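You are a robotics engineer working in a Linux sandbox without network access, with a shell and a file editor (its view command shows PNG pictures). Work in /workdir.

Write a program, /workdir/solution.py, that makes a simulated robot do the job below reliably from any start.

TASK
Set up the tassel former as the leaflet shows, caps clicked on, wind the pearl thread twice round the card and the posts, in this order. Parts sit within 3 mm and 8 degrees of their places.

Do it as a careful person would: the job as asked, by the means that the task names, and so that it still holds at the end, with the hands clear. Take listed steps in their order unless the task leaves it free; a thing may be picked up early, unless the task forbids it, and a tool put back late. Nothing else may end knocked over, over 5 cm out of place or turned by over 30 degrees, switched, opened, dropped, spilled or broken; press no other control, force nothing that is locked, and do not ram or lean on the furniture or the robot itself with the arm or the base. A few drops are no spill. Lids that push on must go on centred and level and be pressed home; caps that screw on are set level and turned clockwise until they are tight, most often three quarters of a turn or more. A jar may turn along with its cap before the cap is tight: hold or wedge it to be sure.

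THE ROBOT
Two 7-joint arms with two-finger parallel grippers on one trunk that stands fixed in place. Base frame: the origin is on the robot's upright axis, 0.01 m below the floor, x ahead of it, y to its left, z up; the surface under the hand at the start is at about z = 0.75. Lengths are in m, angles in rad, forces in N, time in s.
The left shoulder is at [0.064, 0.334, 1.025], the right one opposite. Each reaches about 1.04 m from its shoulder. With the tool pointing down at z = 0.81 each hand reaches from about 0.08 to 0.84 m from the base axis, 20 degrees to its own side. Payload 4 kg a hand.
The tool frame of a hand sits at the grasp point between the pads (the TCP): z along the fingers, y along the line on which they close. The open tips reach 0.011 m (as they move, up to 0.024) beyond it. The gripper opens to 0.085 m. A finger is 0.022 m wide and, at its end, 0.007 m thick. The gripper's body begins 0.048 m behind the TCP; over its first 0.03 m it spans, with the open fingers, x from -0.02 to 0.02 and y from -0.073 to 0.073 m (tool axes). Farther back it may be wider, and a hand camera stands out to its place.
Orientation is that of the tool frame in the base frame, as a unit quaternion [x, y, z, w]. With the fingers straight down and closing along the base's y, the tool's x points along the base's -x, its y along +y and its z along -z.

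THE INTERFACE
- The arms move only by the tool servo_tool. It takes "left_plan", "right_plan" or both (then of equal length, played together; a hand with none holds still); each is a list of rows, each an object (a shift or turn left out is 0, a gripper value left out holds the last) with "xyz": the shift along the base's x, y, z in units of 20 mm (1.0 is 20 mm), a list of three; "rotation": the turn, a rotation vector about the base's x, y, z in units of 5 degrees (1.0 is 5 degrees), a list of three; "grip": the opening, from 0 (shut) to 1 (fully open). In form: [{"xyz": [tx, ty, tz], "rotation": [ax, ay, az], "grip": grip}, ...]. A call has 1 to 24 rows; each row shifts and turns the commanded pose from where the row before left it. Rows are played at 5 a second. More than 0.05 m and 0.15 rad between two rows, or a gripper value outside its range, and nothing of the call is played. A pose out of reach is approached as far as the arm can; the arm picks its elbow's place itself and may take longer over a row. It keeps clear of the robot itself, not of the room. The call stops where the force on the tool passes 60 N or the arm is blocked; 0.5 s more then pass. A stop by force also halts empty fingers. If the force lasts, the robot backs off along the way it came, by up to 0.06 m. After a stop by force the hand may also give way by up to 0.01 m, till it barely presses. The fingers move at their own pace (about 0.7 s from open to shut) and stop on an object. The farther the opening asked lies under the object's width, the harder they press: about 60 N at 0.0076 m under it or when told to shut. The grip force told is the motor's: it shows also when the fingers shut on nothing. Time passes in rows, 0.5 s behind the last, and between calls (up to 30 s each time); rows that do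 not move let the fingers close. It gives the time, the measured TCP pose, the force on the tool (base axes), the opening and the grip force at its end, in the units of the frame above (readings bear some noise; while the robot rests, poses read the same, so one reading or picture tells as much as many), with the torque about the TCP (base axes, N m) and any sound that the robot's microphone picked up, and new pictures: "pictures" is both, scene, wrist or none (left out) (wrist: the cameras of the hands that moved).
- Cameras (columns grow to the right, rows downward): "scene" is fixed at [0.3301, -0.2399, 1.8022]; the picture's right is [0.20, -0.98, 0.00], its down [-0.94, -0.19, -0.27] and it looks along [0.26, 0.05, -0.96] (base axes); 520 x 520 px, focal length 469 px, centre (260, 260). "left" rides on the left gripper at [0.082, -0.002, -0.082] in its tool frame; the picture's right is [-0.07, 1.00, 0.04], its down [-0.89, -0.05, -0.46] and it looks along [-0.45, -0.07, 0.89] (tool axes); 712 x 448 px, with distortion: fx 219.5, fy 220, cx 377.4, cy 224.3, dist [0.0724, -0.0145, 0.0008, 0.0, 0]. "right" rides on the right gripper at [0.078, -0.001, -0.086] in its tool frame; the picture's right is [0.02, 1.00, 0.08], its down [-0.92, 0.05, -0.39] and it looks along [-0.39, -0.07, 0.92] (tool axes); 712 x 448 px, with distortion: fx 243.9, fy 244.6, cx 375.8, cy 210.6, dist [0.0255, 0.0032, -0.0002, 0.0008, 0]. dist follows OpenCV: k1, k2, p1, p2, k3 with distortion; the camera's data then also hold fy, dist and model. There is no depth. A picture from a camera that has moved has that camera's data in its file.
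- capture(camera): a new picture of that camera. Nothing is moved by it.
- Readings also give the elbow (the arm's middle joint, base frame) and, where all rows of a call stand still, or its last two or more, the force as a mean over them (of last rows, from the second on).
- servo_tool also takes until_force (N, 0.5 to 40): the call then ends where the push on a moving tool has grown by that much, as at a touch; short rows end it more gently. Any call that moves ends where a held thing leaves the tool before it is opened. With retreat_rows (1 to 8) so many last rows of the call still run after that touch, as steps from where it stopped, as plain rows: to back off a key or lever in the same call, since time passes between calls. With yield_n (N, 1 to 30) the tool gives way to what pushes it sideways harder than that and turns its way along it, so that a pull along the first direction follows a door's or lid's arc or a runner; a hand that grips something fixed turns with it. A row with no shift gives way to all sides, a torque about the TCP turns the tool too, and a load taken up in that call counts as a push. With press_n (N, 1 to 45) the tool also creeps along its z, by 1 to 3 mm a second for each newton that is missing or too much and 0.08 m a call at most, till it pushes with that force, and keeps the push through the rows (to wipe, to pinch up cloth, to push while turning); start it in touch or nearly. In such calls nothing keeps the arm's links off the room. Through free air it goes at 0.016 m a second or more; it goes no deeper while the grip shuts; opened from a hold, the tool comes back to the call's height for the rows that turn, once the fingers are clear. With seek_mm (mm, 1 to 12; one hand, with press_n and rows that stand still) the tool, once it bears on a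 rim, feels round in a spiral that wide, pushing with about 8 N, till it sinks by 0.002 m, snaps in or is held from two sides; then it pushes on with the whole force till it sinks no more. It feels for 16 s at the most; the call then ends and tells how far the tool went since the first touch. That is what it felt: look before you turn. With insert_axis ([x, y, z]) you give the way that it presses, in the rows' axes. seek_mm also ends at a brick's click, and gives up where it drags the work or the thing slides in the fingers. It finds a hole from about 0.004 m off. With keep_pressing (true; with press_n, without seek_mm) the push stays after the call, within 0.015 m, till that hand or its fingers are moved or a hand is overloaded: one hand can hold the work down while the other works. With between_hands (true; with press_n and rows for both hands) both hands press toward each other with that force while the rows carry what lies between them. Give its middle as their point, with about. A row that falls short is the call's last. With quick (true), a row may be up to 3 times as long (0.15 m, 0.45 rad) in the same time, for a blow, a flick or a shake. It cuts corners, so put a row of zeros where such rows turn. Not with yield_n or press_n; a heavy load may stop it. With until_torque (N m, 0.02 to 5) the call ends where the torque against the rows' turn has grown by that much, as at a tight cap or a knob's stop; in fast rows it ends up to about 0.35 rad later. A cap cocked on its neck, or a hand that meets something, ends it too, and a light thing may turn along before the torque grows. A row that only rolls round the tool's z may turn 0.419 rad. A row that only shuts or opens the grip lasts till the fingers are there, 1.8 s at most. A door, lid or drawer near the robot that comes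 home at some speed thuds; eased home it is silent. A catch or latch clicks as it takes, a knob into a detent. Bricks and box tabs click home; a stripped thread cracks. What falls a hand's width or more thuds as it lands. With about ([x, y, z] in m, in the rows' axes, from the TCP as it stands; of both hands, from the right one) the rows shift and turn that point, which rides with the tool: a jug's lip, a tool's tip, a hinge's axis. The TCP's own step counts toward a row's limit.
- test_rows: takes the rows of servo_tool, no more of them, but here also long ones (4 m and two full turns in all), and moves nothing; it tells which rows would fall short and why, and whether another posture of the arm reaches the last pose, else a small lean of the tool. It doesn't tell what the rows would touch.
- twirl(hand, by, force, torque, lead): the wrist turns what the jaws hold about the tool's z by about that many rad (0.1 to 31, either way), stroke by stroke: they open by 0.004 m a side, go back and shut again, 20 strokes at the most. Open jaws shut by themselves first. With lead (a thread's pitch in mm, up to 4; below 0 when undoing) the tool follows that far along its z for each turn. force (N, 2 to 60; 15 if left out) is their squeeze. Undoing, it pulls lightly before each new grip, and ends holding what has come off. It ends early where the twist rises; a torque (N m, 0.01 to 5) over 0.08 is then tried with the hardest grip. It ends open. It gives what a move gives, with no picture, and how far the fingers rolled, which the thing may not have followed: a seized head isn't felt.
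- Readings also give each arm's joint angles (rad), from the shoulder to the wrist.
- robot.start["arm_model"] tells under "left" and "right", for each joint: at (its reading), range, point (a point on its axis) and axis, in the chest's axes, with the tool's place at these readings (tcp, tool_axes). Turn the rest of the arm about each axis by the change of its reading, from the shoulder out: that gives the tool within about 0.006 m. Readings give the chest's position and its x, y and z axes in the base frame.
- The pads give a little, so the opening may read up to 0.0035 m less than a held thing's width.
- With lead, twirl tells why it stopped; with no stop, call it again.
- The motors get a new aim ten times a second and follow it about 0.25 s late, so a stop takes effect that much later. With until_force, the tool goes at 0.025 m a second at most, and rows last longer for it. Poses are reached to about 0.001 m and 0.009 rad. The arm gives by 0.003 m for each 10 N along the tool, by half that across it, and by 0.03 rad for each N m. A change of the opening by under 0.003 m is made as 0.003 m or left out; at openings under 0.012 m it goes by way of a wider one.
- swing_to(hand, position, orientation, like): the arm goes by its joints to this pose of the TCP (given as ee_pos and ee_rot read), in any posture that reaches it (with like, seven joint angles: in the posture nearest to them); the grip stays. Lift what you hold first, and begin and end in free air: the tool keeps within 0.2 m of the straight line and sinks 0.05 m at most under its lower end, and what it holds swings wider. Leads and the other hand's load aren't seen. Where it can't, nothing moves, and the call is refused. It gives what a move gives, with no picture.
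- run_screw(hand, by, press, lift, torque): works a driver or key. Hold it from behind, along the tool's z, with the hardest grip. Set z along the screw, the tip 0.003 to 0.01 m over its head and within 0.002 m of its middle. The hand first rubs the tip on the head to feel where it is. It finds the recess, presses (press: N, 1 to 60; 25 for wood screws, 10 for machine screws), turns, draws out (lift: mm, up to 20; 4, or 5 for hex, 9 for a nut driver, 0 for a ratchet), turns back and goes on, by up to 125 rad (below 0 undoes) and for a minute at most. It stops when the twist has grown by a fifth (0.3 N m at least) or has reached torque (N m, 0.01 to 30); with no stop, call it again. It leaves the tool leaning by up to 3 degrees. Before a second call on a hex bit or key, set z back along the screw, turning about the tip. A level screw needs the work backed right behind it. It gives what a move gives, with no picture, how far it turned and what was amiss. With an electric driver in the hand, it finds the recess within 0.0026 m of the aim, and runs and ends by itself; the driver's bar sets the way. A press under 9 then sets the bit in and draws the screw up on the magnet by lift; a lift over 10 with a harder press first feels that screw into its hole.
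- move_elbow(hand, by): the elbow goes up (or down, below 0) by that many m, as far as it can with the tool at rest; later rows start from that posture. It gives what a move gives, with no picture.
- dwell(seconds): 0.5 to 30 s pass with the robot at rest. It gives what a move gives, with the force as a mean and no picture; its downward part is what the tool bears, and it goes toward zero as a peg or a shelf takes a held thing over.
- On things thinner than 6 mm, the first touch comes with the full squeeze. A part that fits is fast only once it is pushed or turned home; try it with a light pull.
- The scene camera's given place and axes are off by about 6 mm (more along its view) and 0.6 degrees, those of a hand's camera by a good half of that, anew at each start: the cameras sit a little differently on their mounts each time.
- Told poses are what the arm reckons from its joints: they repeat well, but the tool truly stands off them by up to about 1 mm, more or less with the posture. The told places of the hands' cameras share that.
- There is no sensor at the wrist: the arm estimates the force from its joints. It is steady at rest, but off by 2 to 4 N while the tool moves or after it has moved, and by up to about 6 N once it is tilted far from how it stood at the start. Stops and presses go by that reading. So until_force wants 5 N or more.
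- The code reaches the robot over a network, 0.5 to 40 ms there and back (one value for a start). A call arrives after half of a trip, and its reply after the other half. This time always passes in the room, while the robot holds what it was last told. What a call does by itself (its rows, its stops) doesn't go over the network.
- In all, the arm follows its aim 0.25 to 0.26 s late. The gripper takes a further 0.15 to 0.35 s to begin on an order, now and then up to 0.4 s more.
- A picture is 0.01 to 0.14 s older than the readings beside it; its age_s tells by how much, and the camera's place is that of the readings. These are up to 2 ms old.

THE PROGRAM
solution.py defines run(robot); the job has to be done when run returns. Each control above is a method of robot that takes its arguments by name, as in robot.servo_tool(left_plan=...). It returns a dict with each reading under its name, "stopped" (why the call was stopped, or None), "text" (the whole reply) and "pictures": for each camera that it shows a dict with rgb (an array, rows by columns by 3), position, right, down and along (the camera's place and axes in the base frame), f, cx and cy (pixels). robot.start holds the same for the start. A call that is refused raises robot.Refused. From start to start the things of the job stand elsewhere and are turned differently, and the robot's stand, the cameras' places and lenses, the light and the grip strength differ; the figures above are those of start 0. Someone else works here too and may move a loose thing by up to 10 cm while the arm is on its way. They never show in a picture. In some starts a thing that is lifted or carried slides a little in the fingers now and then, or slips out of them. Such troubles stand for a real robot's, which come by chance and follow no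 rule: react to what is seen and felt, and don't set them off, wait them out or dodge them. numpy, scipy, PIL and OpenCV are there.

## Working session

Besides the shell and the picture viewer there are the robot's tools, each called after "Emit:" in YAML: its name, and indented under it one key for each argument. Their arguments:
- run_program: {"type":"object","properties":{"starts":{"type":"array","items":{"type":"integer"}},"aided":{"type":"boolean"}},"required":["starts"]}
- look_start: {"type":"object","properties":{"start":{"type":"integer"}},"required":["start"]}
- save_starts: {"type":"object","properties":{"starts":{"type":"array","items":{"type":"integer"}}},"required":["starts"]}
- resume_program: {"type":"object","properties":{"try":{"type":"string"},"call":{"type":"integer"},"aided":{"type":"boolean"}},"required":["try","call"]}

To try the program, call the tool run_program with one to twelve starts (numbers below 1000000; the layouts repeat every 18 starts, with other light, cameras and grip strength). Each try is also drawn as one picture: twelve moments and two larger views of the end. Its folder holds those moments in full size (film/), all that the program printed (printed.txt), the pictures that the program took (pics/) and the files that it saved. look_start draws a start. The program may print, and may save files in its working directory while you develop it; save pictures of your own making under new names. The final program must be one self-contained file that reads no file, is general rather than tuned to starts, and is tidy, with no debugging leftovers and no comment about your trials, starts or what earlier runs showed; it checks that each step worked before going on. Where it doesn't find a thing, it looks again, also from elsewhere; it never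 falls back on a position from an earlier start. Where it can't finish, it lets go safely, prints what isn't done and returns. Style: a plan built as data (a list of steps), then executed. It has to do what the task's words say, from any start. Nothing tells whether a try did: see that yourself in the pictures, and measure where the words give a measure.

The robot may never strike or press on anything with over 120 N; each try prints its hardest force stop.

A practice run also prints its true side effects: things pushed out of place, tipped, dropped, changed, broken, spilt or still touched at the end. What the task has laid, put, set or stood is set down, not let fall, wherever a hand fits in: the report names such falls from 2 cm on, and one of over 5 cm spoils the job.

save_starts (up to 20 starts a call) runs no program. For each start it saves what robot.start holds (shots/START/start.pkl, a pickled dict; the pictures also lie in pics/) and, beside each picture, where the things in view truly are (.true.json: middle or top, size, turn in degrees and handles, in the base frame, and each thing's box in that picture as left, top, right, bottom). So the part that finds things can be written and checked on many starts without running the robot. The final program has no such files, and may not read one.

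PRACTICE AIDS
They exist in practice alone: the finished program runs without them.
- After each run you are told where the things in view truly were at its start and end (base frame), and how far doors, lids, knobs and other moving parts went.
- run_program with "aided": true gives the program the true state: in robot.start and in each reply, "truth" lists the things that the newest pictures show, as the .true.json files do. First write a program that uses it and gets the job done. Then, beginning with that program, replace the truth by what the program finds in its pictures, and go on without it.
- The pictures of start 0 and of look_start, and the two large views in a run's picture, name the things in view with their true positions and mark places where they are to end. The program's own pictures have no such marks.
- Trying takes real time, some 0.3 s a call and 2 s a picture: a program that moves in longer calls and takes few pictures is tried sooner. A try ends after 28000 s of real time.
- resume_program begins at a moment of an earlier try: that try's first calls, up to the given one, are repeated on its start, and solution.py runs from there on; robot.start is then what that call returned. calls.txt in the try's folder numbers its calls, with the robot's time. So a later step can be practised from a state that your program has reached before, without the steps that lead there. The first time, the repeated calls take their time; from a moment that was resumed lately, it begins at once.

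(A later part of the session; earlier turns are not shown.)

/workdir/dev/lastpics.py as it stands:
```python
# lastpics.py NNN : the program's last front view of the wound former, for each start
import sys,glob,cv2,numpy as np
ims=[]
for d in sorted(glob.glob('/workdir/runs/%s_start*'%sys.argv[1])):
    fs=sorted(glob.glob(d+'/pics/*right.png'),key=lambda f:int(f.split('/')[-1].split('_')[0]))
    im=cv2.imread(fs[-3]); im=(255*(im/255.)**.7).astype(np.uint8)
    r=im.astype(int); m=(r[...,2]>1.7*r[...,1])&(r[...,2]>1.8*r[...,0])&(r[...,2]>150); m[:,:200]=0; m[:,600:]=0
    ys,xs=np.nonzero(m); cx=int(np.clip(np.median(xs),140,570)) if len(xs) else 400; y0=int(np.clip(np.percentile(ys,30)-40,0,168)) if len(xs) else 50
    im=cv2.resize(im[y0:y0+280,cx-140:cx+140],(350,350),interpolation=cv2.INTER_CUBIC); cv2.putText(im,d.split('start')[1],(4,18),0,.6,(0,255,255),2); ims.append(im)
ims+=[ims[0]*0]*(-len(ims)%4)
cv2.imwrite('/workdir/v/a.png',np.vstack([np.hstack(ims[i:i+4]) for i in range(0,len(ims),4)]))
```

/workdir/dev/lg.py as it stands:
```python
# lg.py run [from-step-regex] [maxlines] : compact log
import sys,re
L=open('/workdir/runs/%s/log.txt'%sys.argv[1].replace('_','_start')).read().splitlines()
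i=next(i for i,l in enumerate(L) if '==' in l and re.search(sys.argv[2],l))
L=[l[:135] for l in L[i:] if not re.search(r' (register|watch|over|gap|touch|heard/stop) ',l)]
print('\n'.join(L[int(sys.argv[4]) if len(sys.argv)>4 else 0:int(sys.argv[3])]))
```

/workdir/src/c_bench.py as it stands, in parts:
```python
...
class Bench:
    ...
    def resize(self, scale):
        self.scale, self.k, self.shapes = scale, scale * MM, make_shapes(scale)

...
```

```bash
cd /workdir/dev && ls ../src && python3 lastpics.py 041; ls ../runs | tail -10
```

```text
a_geo.py
b_view.py
c_bench.py
d_arm.py
e_plan.py
f_job.py
040_start214
040_start215
041_start216
041_start217
041_start218
041_start219
041_start220
041_start221
041_start222
041_start223
```

View /workdir/v/a.png

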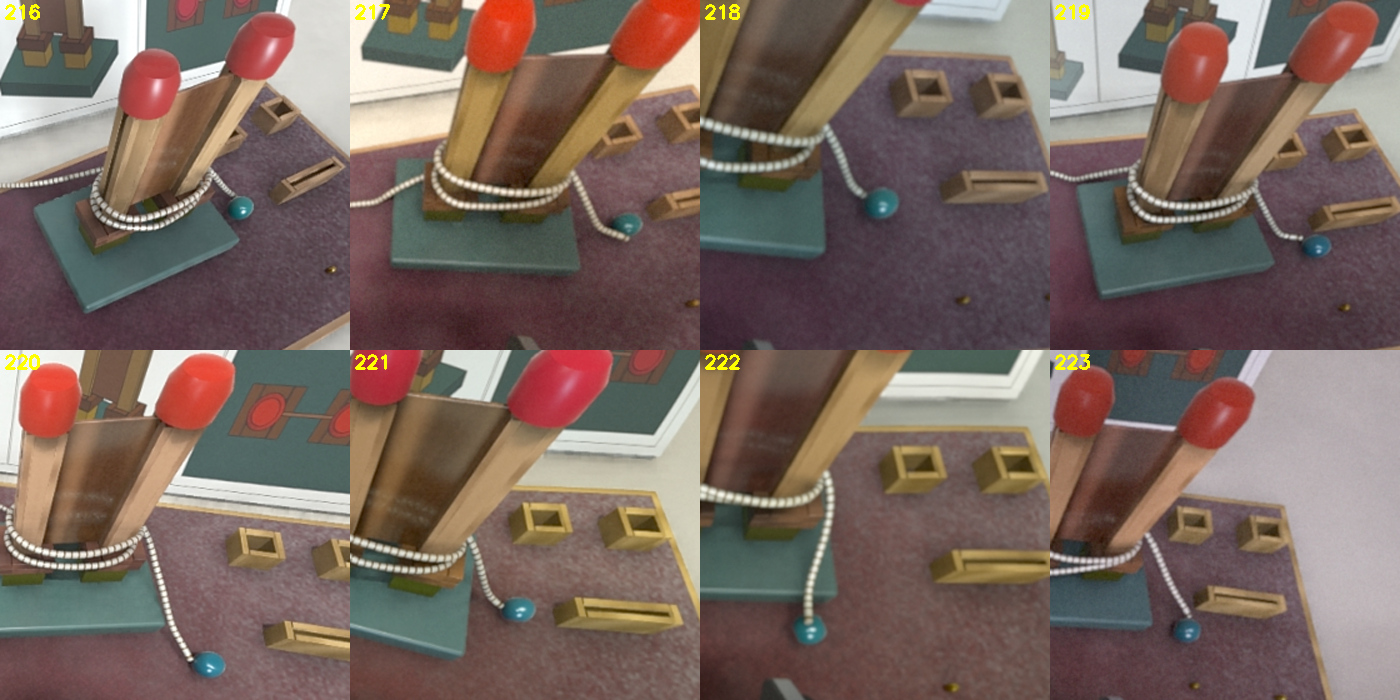

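```bash
cd /workdir/dev && python3 lg.py 041_223 "thread" 60; cat lastpics.py
```

```text
#546 == thread wound twice round the finished former
#552 inspect bead [1.03] <-0.6 0.0 -1.9 y0 t90/0>
#552  plan True right 1.62 [73.7 30.0 0.00] 30.0 30.8 0
#563  wind 52.9 18.0 [-0.10 -0.50 0.40]
#564  wind -32.9 18.0 [0.10 -0.30 2.0]
#565  wind -108.8 18.0 [0.30 -1.50 1.40]
#566  wind -223.1 18.0 [-1.20 -0.60 0.90]
#568 TEST: fingers opened on purpose bead [32.6 103.1 130.6]
#569 !! thread wound twice round the finished former: the bead slipped out of the fingers
#576 hunt bead [0.96 0.89] <-0.6 -0.1 -1.5 y-0 t89/67>
#580 inspect bead [1.00] <0.2 -0.0 -1.6 y-0 t90/67>
#580  plan True right 1.24 [-51.4 20.0 0.00] 20.0 30.8 0
#588  wind -314.8 17.7 [-0.10 -0.50 1.60]
#589  wind -401.1 17.7 [0.20 -0.80 0.70]
#590  wind -477.1 17.7 [-0.60 -1.50 0.00]
#591  wind -593.9 17.7 [-0.30 -1.90 1.10]
#592  wind -671.6 17.7 [-1.20 -0.20 1.90]
#593  wind -757.7 17.7 [0.10 -1.20 0.20]
#594  wind -804.6 17.7 [-1.20 -0.30 0.80]
#594  lay 112 0.44 [-0.06 -0.10 0.03] [0.00 38.0 0.00]
#603 inspect bead [1.04] <-0.3 0.7 -1.3 y-0 t96/67>
#609  WOUND -836.7 [0.89 0.88] 1 {-1: [1, 1, 0, 1, 2, 1, 2, 1, 1, 1], 1: [1, 1, 1, 1, 1, 1, 1, 1, 1, 1]}
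#609 == hands clear
#610 !! The former is set up and the thread is wound twice round it.
#610 END clock 1487.5 cpu 351.1 wall 2283.6
# lastpics.py NNN : the program's last front view of the wound former, for each start
import sys,glob,cv2,numpy as np
ims=[]
for d in sorted(glob.glob('/workdir/runs/%s_start*'%sys.argv[1])):
    fs=sorted(glob.glob(d+'/pics/*right.png'),key=lambda f:int(f.split('/')[-1].split('_')[0]))
    im=cv2.imread(fs[-3]); im=(255*(im/255.)**.7).astype(np.uint8)
    r=im.astype(int); m=(r[...,2]>1.7*r[...,1])&(r[...,2]>1.8*r[...,0])&(r[...,2]>150); m[:,:200]=0; m[:,600:]=0
    ys,xs=np.nonzero(m); cx=int(np.clip(np.median(xs),140,570)) if len(xs) else 400; y0=int(np.clip(np.percentile(ys,30)-40,0,168)) if len(xs) else 50
    im=cv2.resize(im[y0:y0+280,cx-140:cx+140],(350,350),interpolation=cv2.INTER_CUBIC); cv2.putText(im,d.split('start')[1],(4,18),0,.6,(0,255,255),2); ims.append(im)
ims+=[ims[0]*0]*(-len(ims)%4)
cv2.imwrite('/workdir/v/a.png',np.vstack([np.hstack(ims[i:i+4]) for i in range(0,len(ims),4)]))
```

```bash
cd /workdir/dev && ls ../runs/041_start223 ../runs/041_start223/film; ls ../runs/041_start223/pics | sort -n | tail -8; python3 lg.py 041_223 "collar" 90
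```

```text
../runs/041_start223:
calls.txt
film
film.png
ims.pkl
log.txt
pics
printed.txt
rec.pkl
solution.py
stash.pkl

../runs/041_start223/film:
00_0s.png
01_49s.png
02_104s.png
03_155s.png
04_237s.png
05_355s.png
06_443s.png
07_632s.png
08_898s.png
09_1169s.png
10_1300s.png
11_1487s.png
656_right.json
656_right.png
658_right.json
658_right.png
660_right.json
660_right.png
662_right.json
662_right.png
#157 == collar on the right post
#163 inspect collar [0.95] <-0.3 -0.8 -2.1 y0 t0/0>
#163  plan True right 1.25 [-8.0 40.0 0.34] 40.1 48.7 0
#173 TEST: fingers opened on purpose collar [-54.6 181.4 175.3]
#174 !! collar on the right post: the collar slipped out of the fingers
#179  SEATED collar <83.6 -8.3 32.8 y-17 t2/0> [-0.65 0.43 1.42] [0.06]
#185 hunt collar [0.66 0.61 0.57 0.50 0.34 0.31] <-0.6 -0.1 -1.9 y0 t1/0>
#190 inspect collar [0.74] <-0.6 -0.8 -3.3 y0 t1/0>
#190  plan True right 1.19 [-5.5 40.0 -0.14] 39.4 48.7 0
#203  held [0.05 -0.24 0.93] [0.06 -0.46 0.06] <0.0 0.4 -1.9 y-0 t1/1> [0.76 0.46]
#205  lower [0 0] 6 left 80.8 entry 85.7 [0.10 0.54] [-0.10 -0.80 2.2]
#209  held [-0.00 -0.14 0.20] [0.10 -0.06 0.07] <0.1 0.3 -1.9 y-0 t0/0> [0.76 0.43]
#212  lower [0 0] 6 left -0.43 entry 85.7 [0.78 0.53] [0.50 0.20 4.9]
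#220  SEATED collar <-0.5 0.4 -1.6 y-1 t0/0> [0.31 0.21 -0.07] [0.42]
#220 == collar on the left post
#225 inspect collar [-0.15] <-18.5 -60.2 -1.7 y-25 t11/0>
#225  search [0.69 0.53 0.14 0.12 0.12] <-0.4 0.6 -2.1 y0 t0/0>
#229 inspect collar [0.72] <-0.5 0.5 -2.0 y0 t0/0>
#229  plan True right 1.21 [23.3 40.0 -0.21] 39.8 48.7 0
#236 TEST: fingers opened on purpose collar [-95.2 -15.0 135.9]
#237 !! collar on the left post: the collar slipped out of the fingers
#241  SEATED collar <-4.7 57.6 -2.3 y0 t1/0> [1.02 2.0 -0.69] [-0.03]
#247 hunt collar [0.68 0.61 0.23 0.19 0.17 0.12] <-0.6 0.6 -1.0 y-0 t1/0>
#251 inspect collar [0.72] <0.0 0.6 -2.0 y-0 t0/0>
#251  plan True right 1.20 [23.5 40.0 -0.28] 40.2 48.7 0
#257 !! collar on the left post: the collar slipped out of the fingers
#261  SEATED collar <-5.3 56.0 0.1 y0 t1/0> [0.30 0.51 1.76] [-0.04]
#267 hunt collar [0.63 0.53 0.23 0.18 0.18 0.15] <-1.2 -0.4 -0.8 y-0 t4/0>
#271 inspect collar [0.71] <-0.5 -0.2 -2.0 y0 t1/0>
#271  plan True right 1.13 [-19.8 40.0 -0.09] 38.8 48.7 0
#282  held [0.54 -0.08 0.67] [0.23 0.81 0.12] <0.5 0.6 -2.4 y0 t1/1> [0.80 0.26]
#285  lower [0 0] 6 left 0.03 entry 85.7 [1.03 0.76] [0.00 -0.20 4.8]
#293  SEATED collar <-0.2 0.2 -1.4 y0 t1/0> [-0.42 -0.11 0.20] [0.45]
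#293 == card in the grooves
#299 inspect card [0.59] <-0.1 0.8 -1.1 y-0 t2/2>
#299  plan True right 0.98 [88.7 25.0 1.72] 24.7 15.9 0
#310  held [-0.54 -0.05 0.32] [-0.14 -0.31 0.13] <-0.4 -0.2 -2.4 y-0 t0/0> [0.04 0.71]
#312  lower [0 0] 6 left -0.20 entry 74.6 [0.51 0.18] [-0.30 -1.50 6.9]
#324  SEATED card <-0.5 -1.3 -0.8 y1 t0/0> [-0.34 -1.06 0.81] [0.52]
#324 == cap clicked on the right post
#330 inspect cap [0.96 0.87 0.82 0.82 0.84] <-0.2 0.1 -2.2 y-0 t2/0>
#330  plan True right 1.00 [-6.1 20.0 -0.00] 17.5 36.4 0
#337 TEST: fingers opened on purpose cap [-50.0 -259.5 101.4]
#338 !! cap clicked on the right post: the cap slipped out of the fingers
#343  SEATED cap <44.8 204.7 122.1 y0 t0/90> [-1.20 -0.40 -1.92] [-0.39]
#349 hunt cap [0.73 0.67 0.55 0.68 0.59 0.58] <-0.6 -0.1 -2.2 y-0 t90/90>
#355 inspect cap [0.98 0.91 0.81 0.83 0.86] <-0.6 0.5 -2.5 y0 t1/0>
#355  plan True right 1.18 [-6.1 20.0 1.14] 19.3 36.4 0
#361 !! cap clicked on the right post: the cap slipped out of the fingers
#365  SEATED cap <-159.3 65.4 121.4 y-0 t1/89> [-1.43 -0.56 -2.7] [-0.34]
#371 hunt cap [0.82 0.65 0.66 0.67 0.64 0.64] <-0.3 0.3 -2.8 y0 t100/89>
#377 inspect cap [0.63 0.93 0.52 0.46 0.52] <-0.2 0.4 -2.2 y0 t94/90>
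#377  plan False right 5.5 [-73.7 -15.0 -0.01] 53.8 36.4 0
#393 inspect cap [1.04 0.85 0.81 0.86 0.87] <-0.3 -0.1 -1.2 y-0 t2/0>
#393  plan True right 0.91 [46.2 20.0 0.00] 18.4 36.4 0
#403  held [-0.49 0.02 2.3] [0.09 -2.5 0.10] <0.0 0.1 -3.6 y-0 t3/2> [0.74 0.16]
#405  lower [0 0] 6 left -0.01 entry 8.4 [-0.12 0.44] [0.30 0.40 6.9]
#410  press True [0.90 0.22 -0.21] [-0.90 -1.40 26.6] None
#419  SEATED cap <0.5 0.5 -2.6 y-0 t0/0> [0.56 0.24 0.28] [0.89]
#419 == cap clicked on the left post
#425 inspect cap [0.58 0.76 0.43 0.46 0.48] <0.3 0.8 -3.4 y0 t99/89>
#425  push right [175.1 -76.8 4.5] [-0.84 22.0] [-73.7 -259.7 0.00] 15.0
#430  pushed [-72.4 -260.5 -0.16] [1.20 -1.20 1.90]
#442 inspect cap [-0.60 -0.60 -0.63 -0.70 -0.70] <-67.4 -231.9 0.7 y0 t90/180>
#442  search [] None
#442 !! cap clicked on the left post: the cap is not where it was
#447  SEATED cap <-3.6 54.3 -1.0 y-0 t0/0> [1.05 -1.08 1.91] [-0.46]
#453 hunt cap [1.09 1.14 1.06 1.04 0.86 0.76] <-0.1 0.8 -2.0 y-0 t156/180>
#459 inspect cap [0.96 0.88 1.25 1.26 1.26] <-0.2 -0.4 -2.1 y0 t178/180>
#459  plan False right 10.6 [0.25 50.0 0.49] -41.8 36.4 0
#466 TEST: fingers opened on purpose cap [106.8 -126.1 70.8]
#467 !! cap clicked on the left post: the cap slipped out of the fingers
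#473  SEATED cap <-3.7 54.5 -1.6 y-0 t0/0> [1.13 -1.03 1.30] [-0.45]
#479 hunt cap [0.89 0.76 0.69 0.81 0.72 0.70] <-1.5 -0.4 -0.7 y-0 t84/90>
#485 inspect cap [0.74 0.85 0.63 0.63 0.62] <-1.2 0.1 -1.4 y0 t93/90>
#485  plan False right 8.2 [-13.5 15.0 -15.0] 18.1 36.4 0
#502 inspect cap [0.55 0.79 0.44 0.44 0.43] <-0.4 0.5 -0.7 y-0 t89/90>
#502  plan False right 4.0 [32.9 -20.0 0.00] 68.9 36.4 0
#521 inspect cap [1.02 0.91 0.86 0.87 0.86] <-0.7 -0.3 -1.2 y0 t2/0>
#521  plan True right 0.84 [28.4 20.0 0.00] 18.5 36.4 0
#531  held [0.71 -0.18 1.30] [-0.13 -2.1 0.17] <-0.5 0.7 -3.1 y0 t2/1> [0.64 0.26]
#533  lower [0 0] 6 left 1.41 entry 8.4 [0.78 0.20] [-0.20 -2.0 4.0]
#538  press True [1.29 1.61 -0.05] [0.20 -2.5 27.0] None
#546  SEATED cap <-0.1 0.7 -2.6 y0 t1/0> [0.57 0.07 0.35] [0.98]
#546 == thread wound twice round the finished former
#552 inspect bead [1.03] <-0.6 0.0 -1.9 y0 t90/0>
#552  plan True right 1.62 [73.7 30.0 0.00] 30.0 30.8 0
#563  wind 52.9 18.0 [-0.10 -0.50 0.40]
#564  wind -32.9 18.0 [0.10 -0.30 2.0]
#565  wind -108.8 18.0 [0.30 -1.50 1.40]
```

View /workdir/runs/041_start223/film.png

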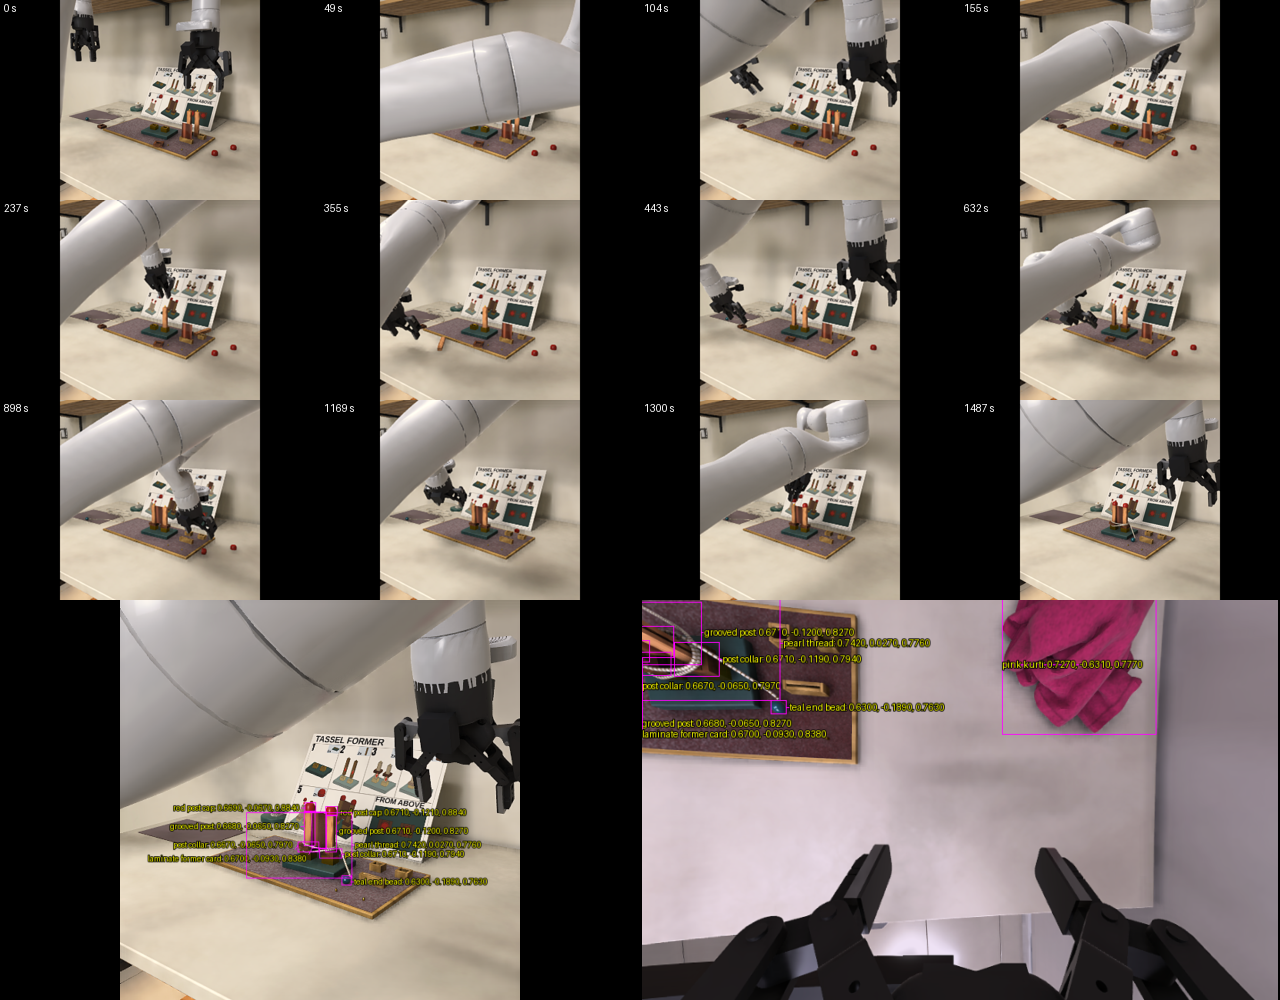

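```bash
cd /workdir/dev && cat m2.py; ls ../runs/041_start223/pics | grep png | sort -n | tail -32 | tr '\n' ' '
```

```text
# m2.py folder names... : montage of program pictures
import sys,cv2,numpy as np,glob
d='/workdir/runs/'+sys.argv[1].replace('_','_start')+'/pics/'
ims=[]
for n in sys.argv[2:]:
    f=glob.glob(d+'%03d_*.png'%int(n))[0]
    im=cv2.imread(f); im=(255*(im/255.)**.8).astype(np.uint8)[:330,110:640].copy(); cv2.putText(im,f.split('/')[-1],(4,18),0,.6,(0,255,255),2); ims.append(im)
ims+=[ims[0]*0]*(-len(ims)%3)
cv2.imwrite('/workdir/v/a.png',np.vstack([np.hstack(ims[i:i+3]) for i in range(0,len(ims),3)]))
530_right.png 532_right.png 534_right.png 536_right.png 546_right.png 550_right.png 552_right.png 555_right.png 567_right.png 569_right.png 571_right.png 573_right.png 581_left.png 582_right.png 595_right.png 597_right.png 600_left.png 603_left.png 608_right.png 614_right.png 624_right.png 626_right.png 628_right.png 630_right.png 632_right.png 634_right.png 639_right.png 653_right.png 656_right.png 658_right.png 660_right.png 662_right.png 
```

```bash
cd /workdir/dev && python3 - <<'E'
import cv2,numpy as np
d='/workdir/runs/041_start223/pics/'
ims=[]
for n in (626,630,656,658,660,662):
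    im=cv2.imread(d+'%d_right.png'%n); im=(255*(im/255.)**.7).astype(np.uint8)[:300,200:560]
    im=cv2.resize(im,None,fx=1.5,fy=1.5,interpolation=cv2.INTER_CUBIC); cv2.putText(im,str(n),(4,18),0,.6,(0,255,255),2); ims.append(im)
cv2.imwrite('/workdir/v/a.png',np.vstack([np.hstack(ims[:3]),np.hstack(ims[3:])]))
E
```

```text
(no output)
```

View /workdir/v/a.png

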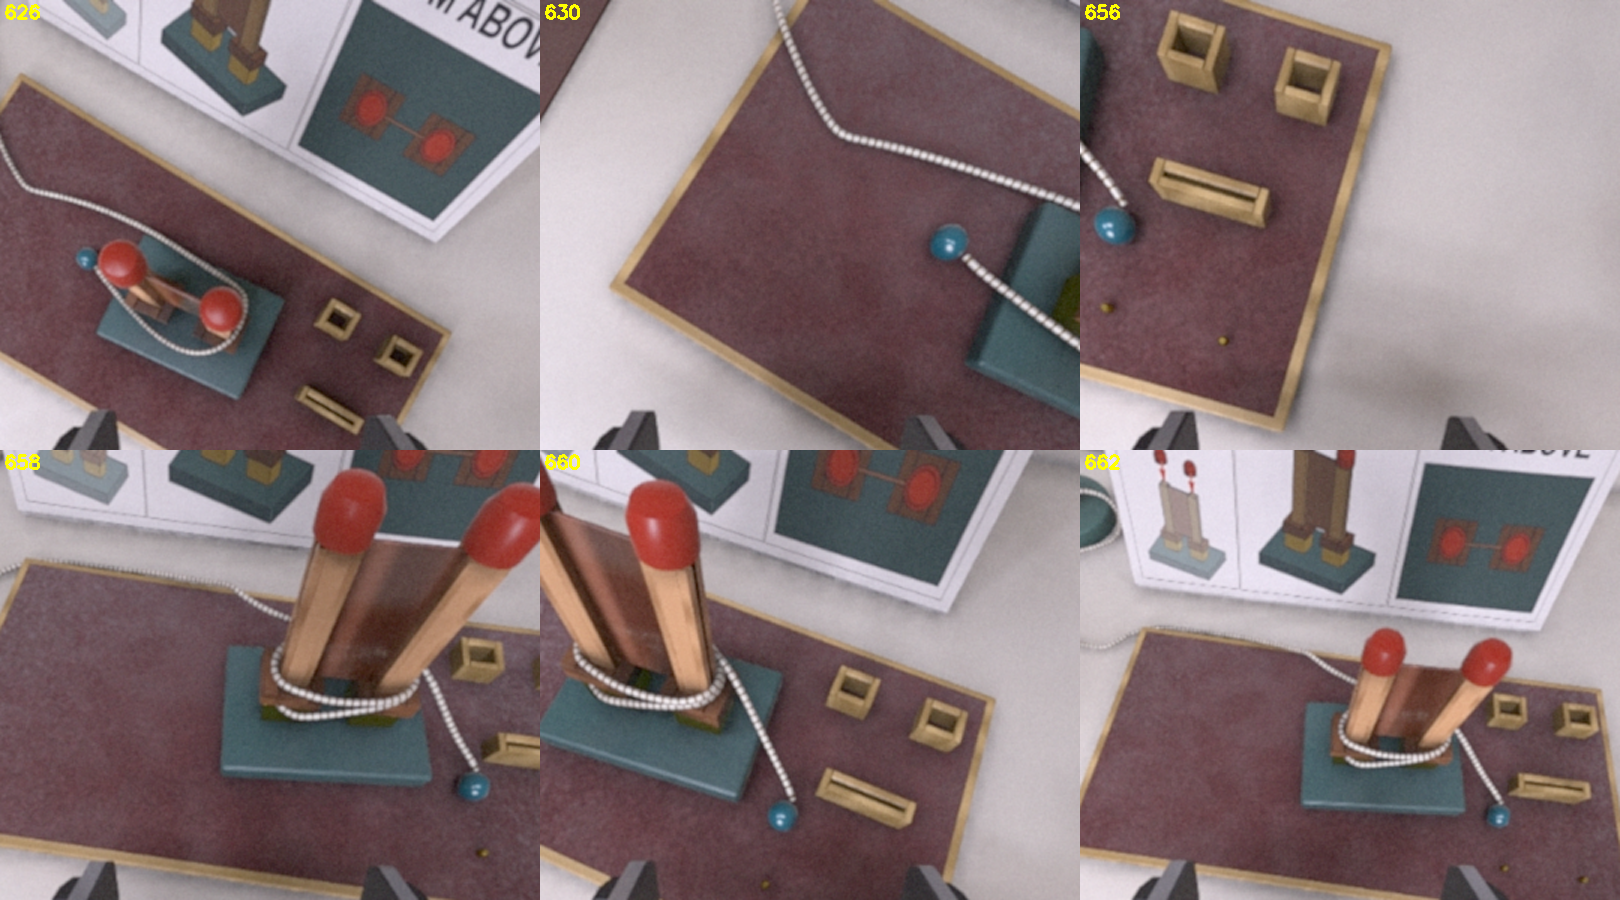

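```bash
cd /workdir/dev && grep -n "def " ../src/f_job.py; grep -l "bead slipped" ../runs/020_*/printed.txt ../runs/024_*/printed.txt ../runs/034_*/printed.txt
```

```text
24:    def __init__(self, robot):
34:    def rest_pose(arm):
37:    def is_parked(self, *arms):
40:    def park(self, *arms):
45:    def travel(self, arm, goal, gap=None, step=0.035):
84:    def look_from(self, arm, choices, keep_free=()):
95:    def look_round(self, place, height, directions):
111:    def watch(self, arm, descent):
135:    def tour(self, arm, finger_views=None):
147:    def survey(self):
184:    def hunt(self, kind):
188:        def looks():
206:    def inspect(self, part):
239:    def register(self, views):
248:        def state(x):
251:        def sightings(view, pose, stand, board):
269:    def measure_hold(self, arm, views):
294:    def reach(self, part, grasp, views):
313:    def touch(self, arm, pose, beyond, gap=None):
322:    def scoop(self, card, grasp):
329:    def pick(self, part, grasp, views):
348:    def release(arm, rise):
354:    def set_down(self, arm, put):
359:    def push(self, part):
381:    def slide(self, card):
405:    def make_room(self, card):
413:    def dislodge(self, part):
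426:    def fetch(self, kind, plan):
455:    def recover(self):
477:    def seat_goal(self, arm, side):
487:    def line_up(self, arm, side, side_view=None):
499:    def lower(self, arm, goal, feelers, entry, short=0):
519:    def press(arm, top):
532:    def mount(self, kind, side):
553:    def is_seated(self, kind, side):
591:    def bead_bearing(self, bead):
594:    def bead_is_round(self):
597:    def wind(self):
623:    def is_wound(self):
665:def attempt(job, step, action, times=1):
676:def run(robot):
../runs/020_start1007/printed.txt
```

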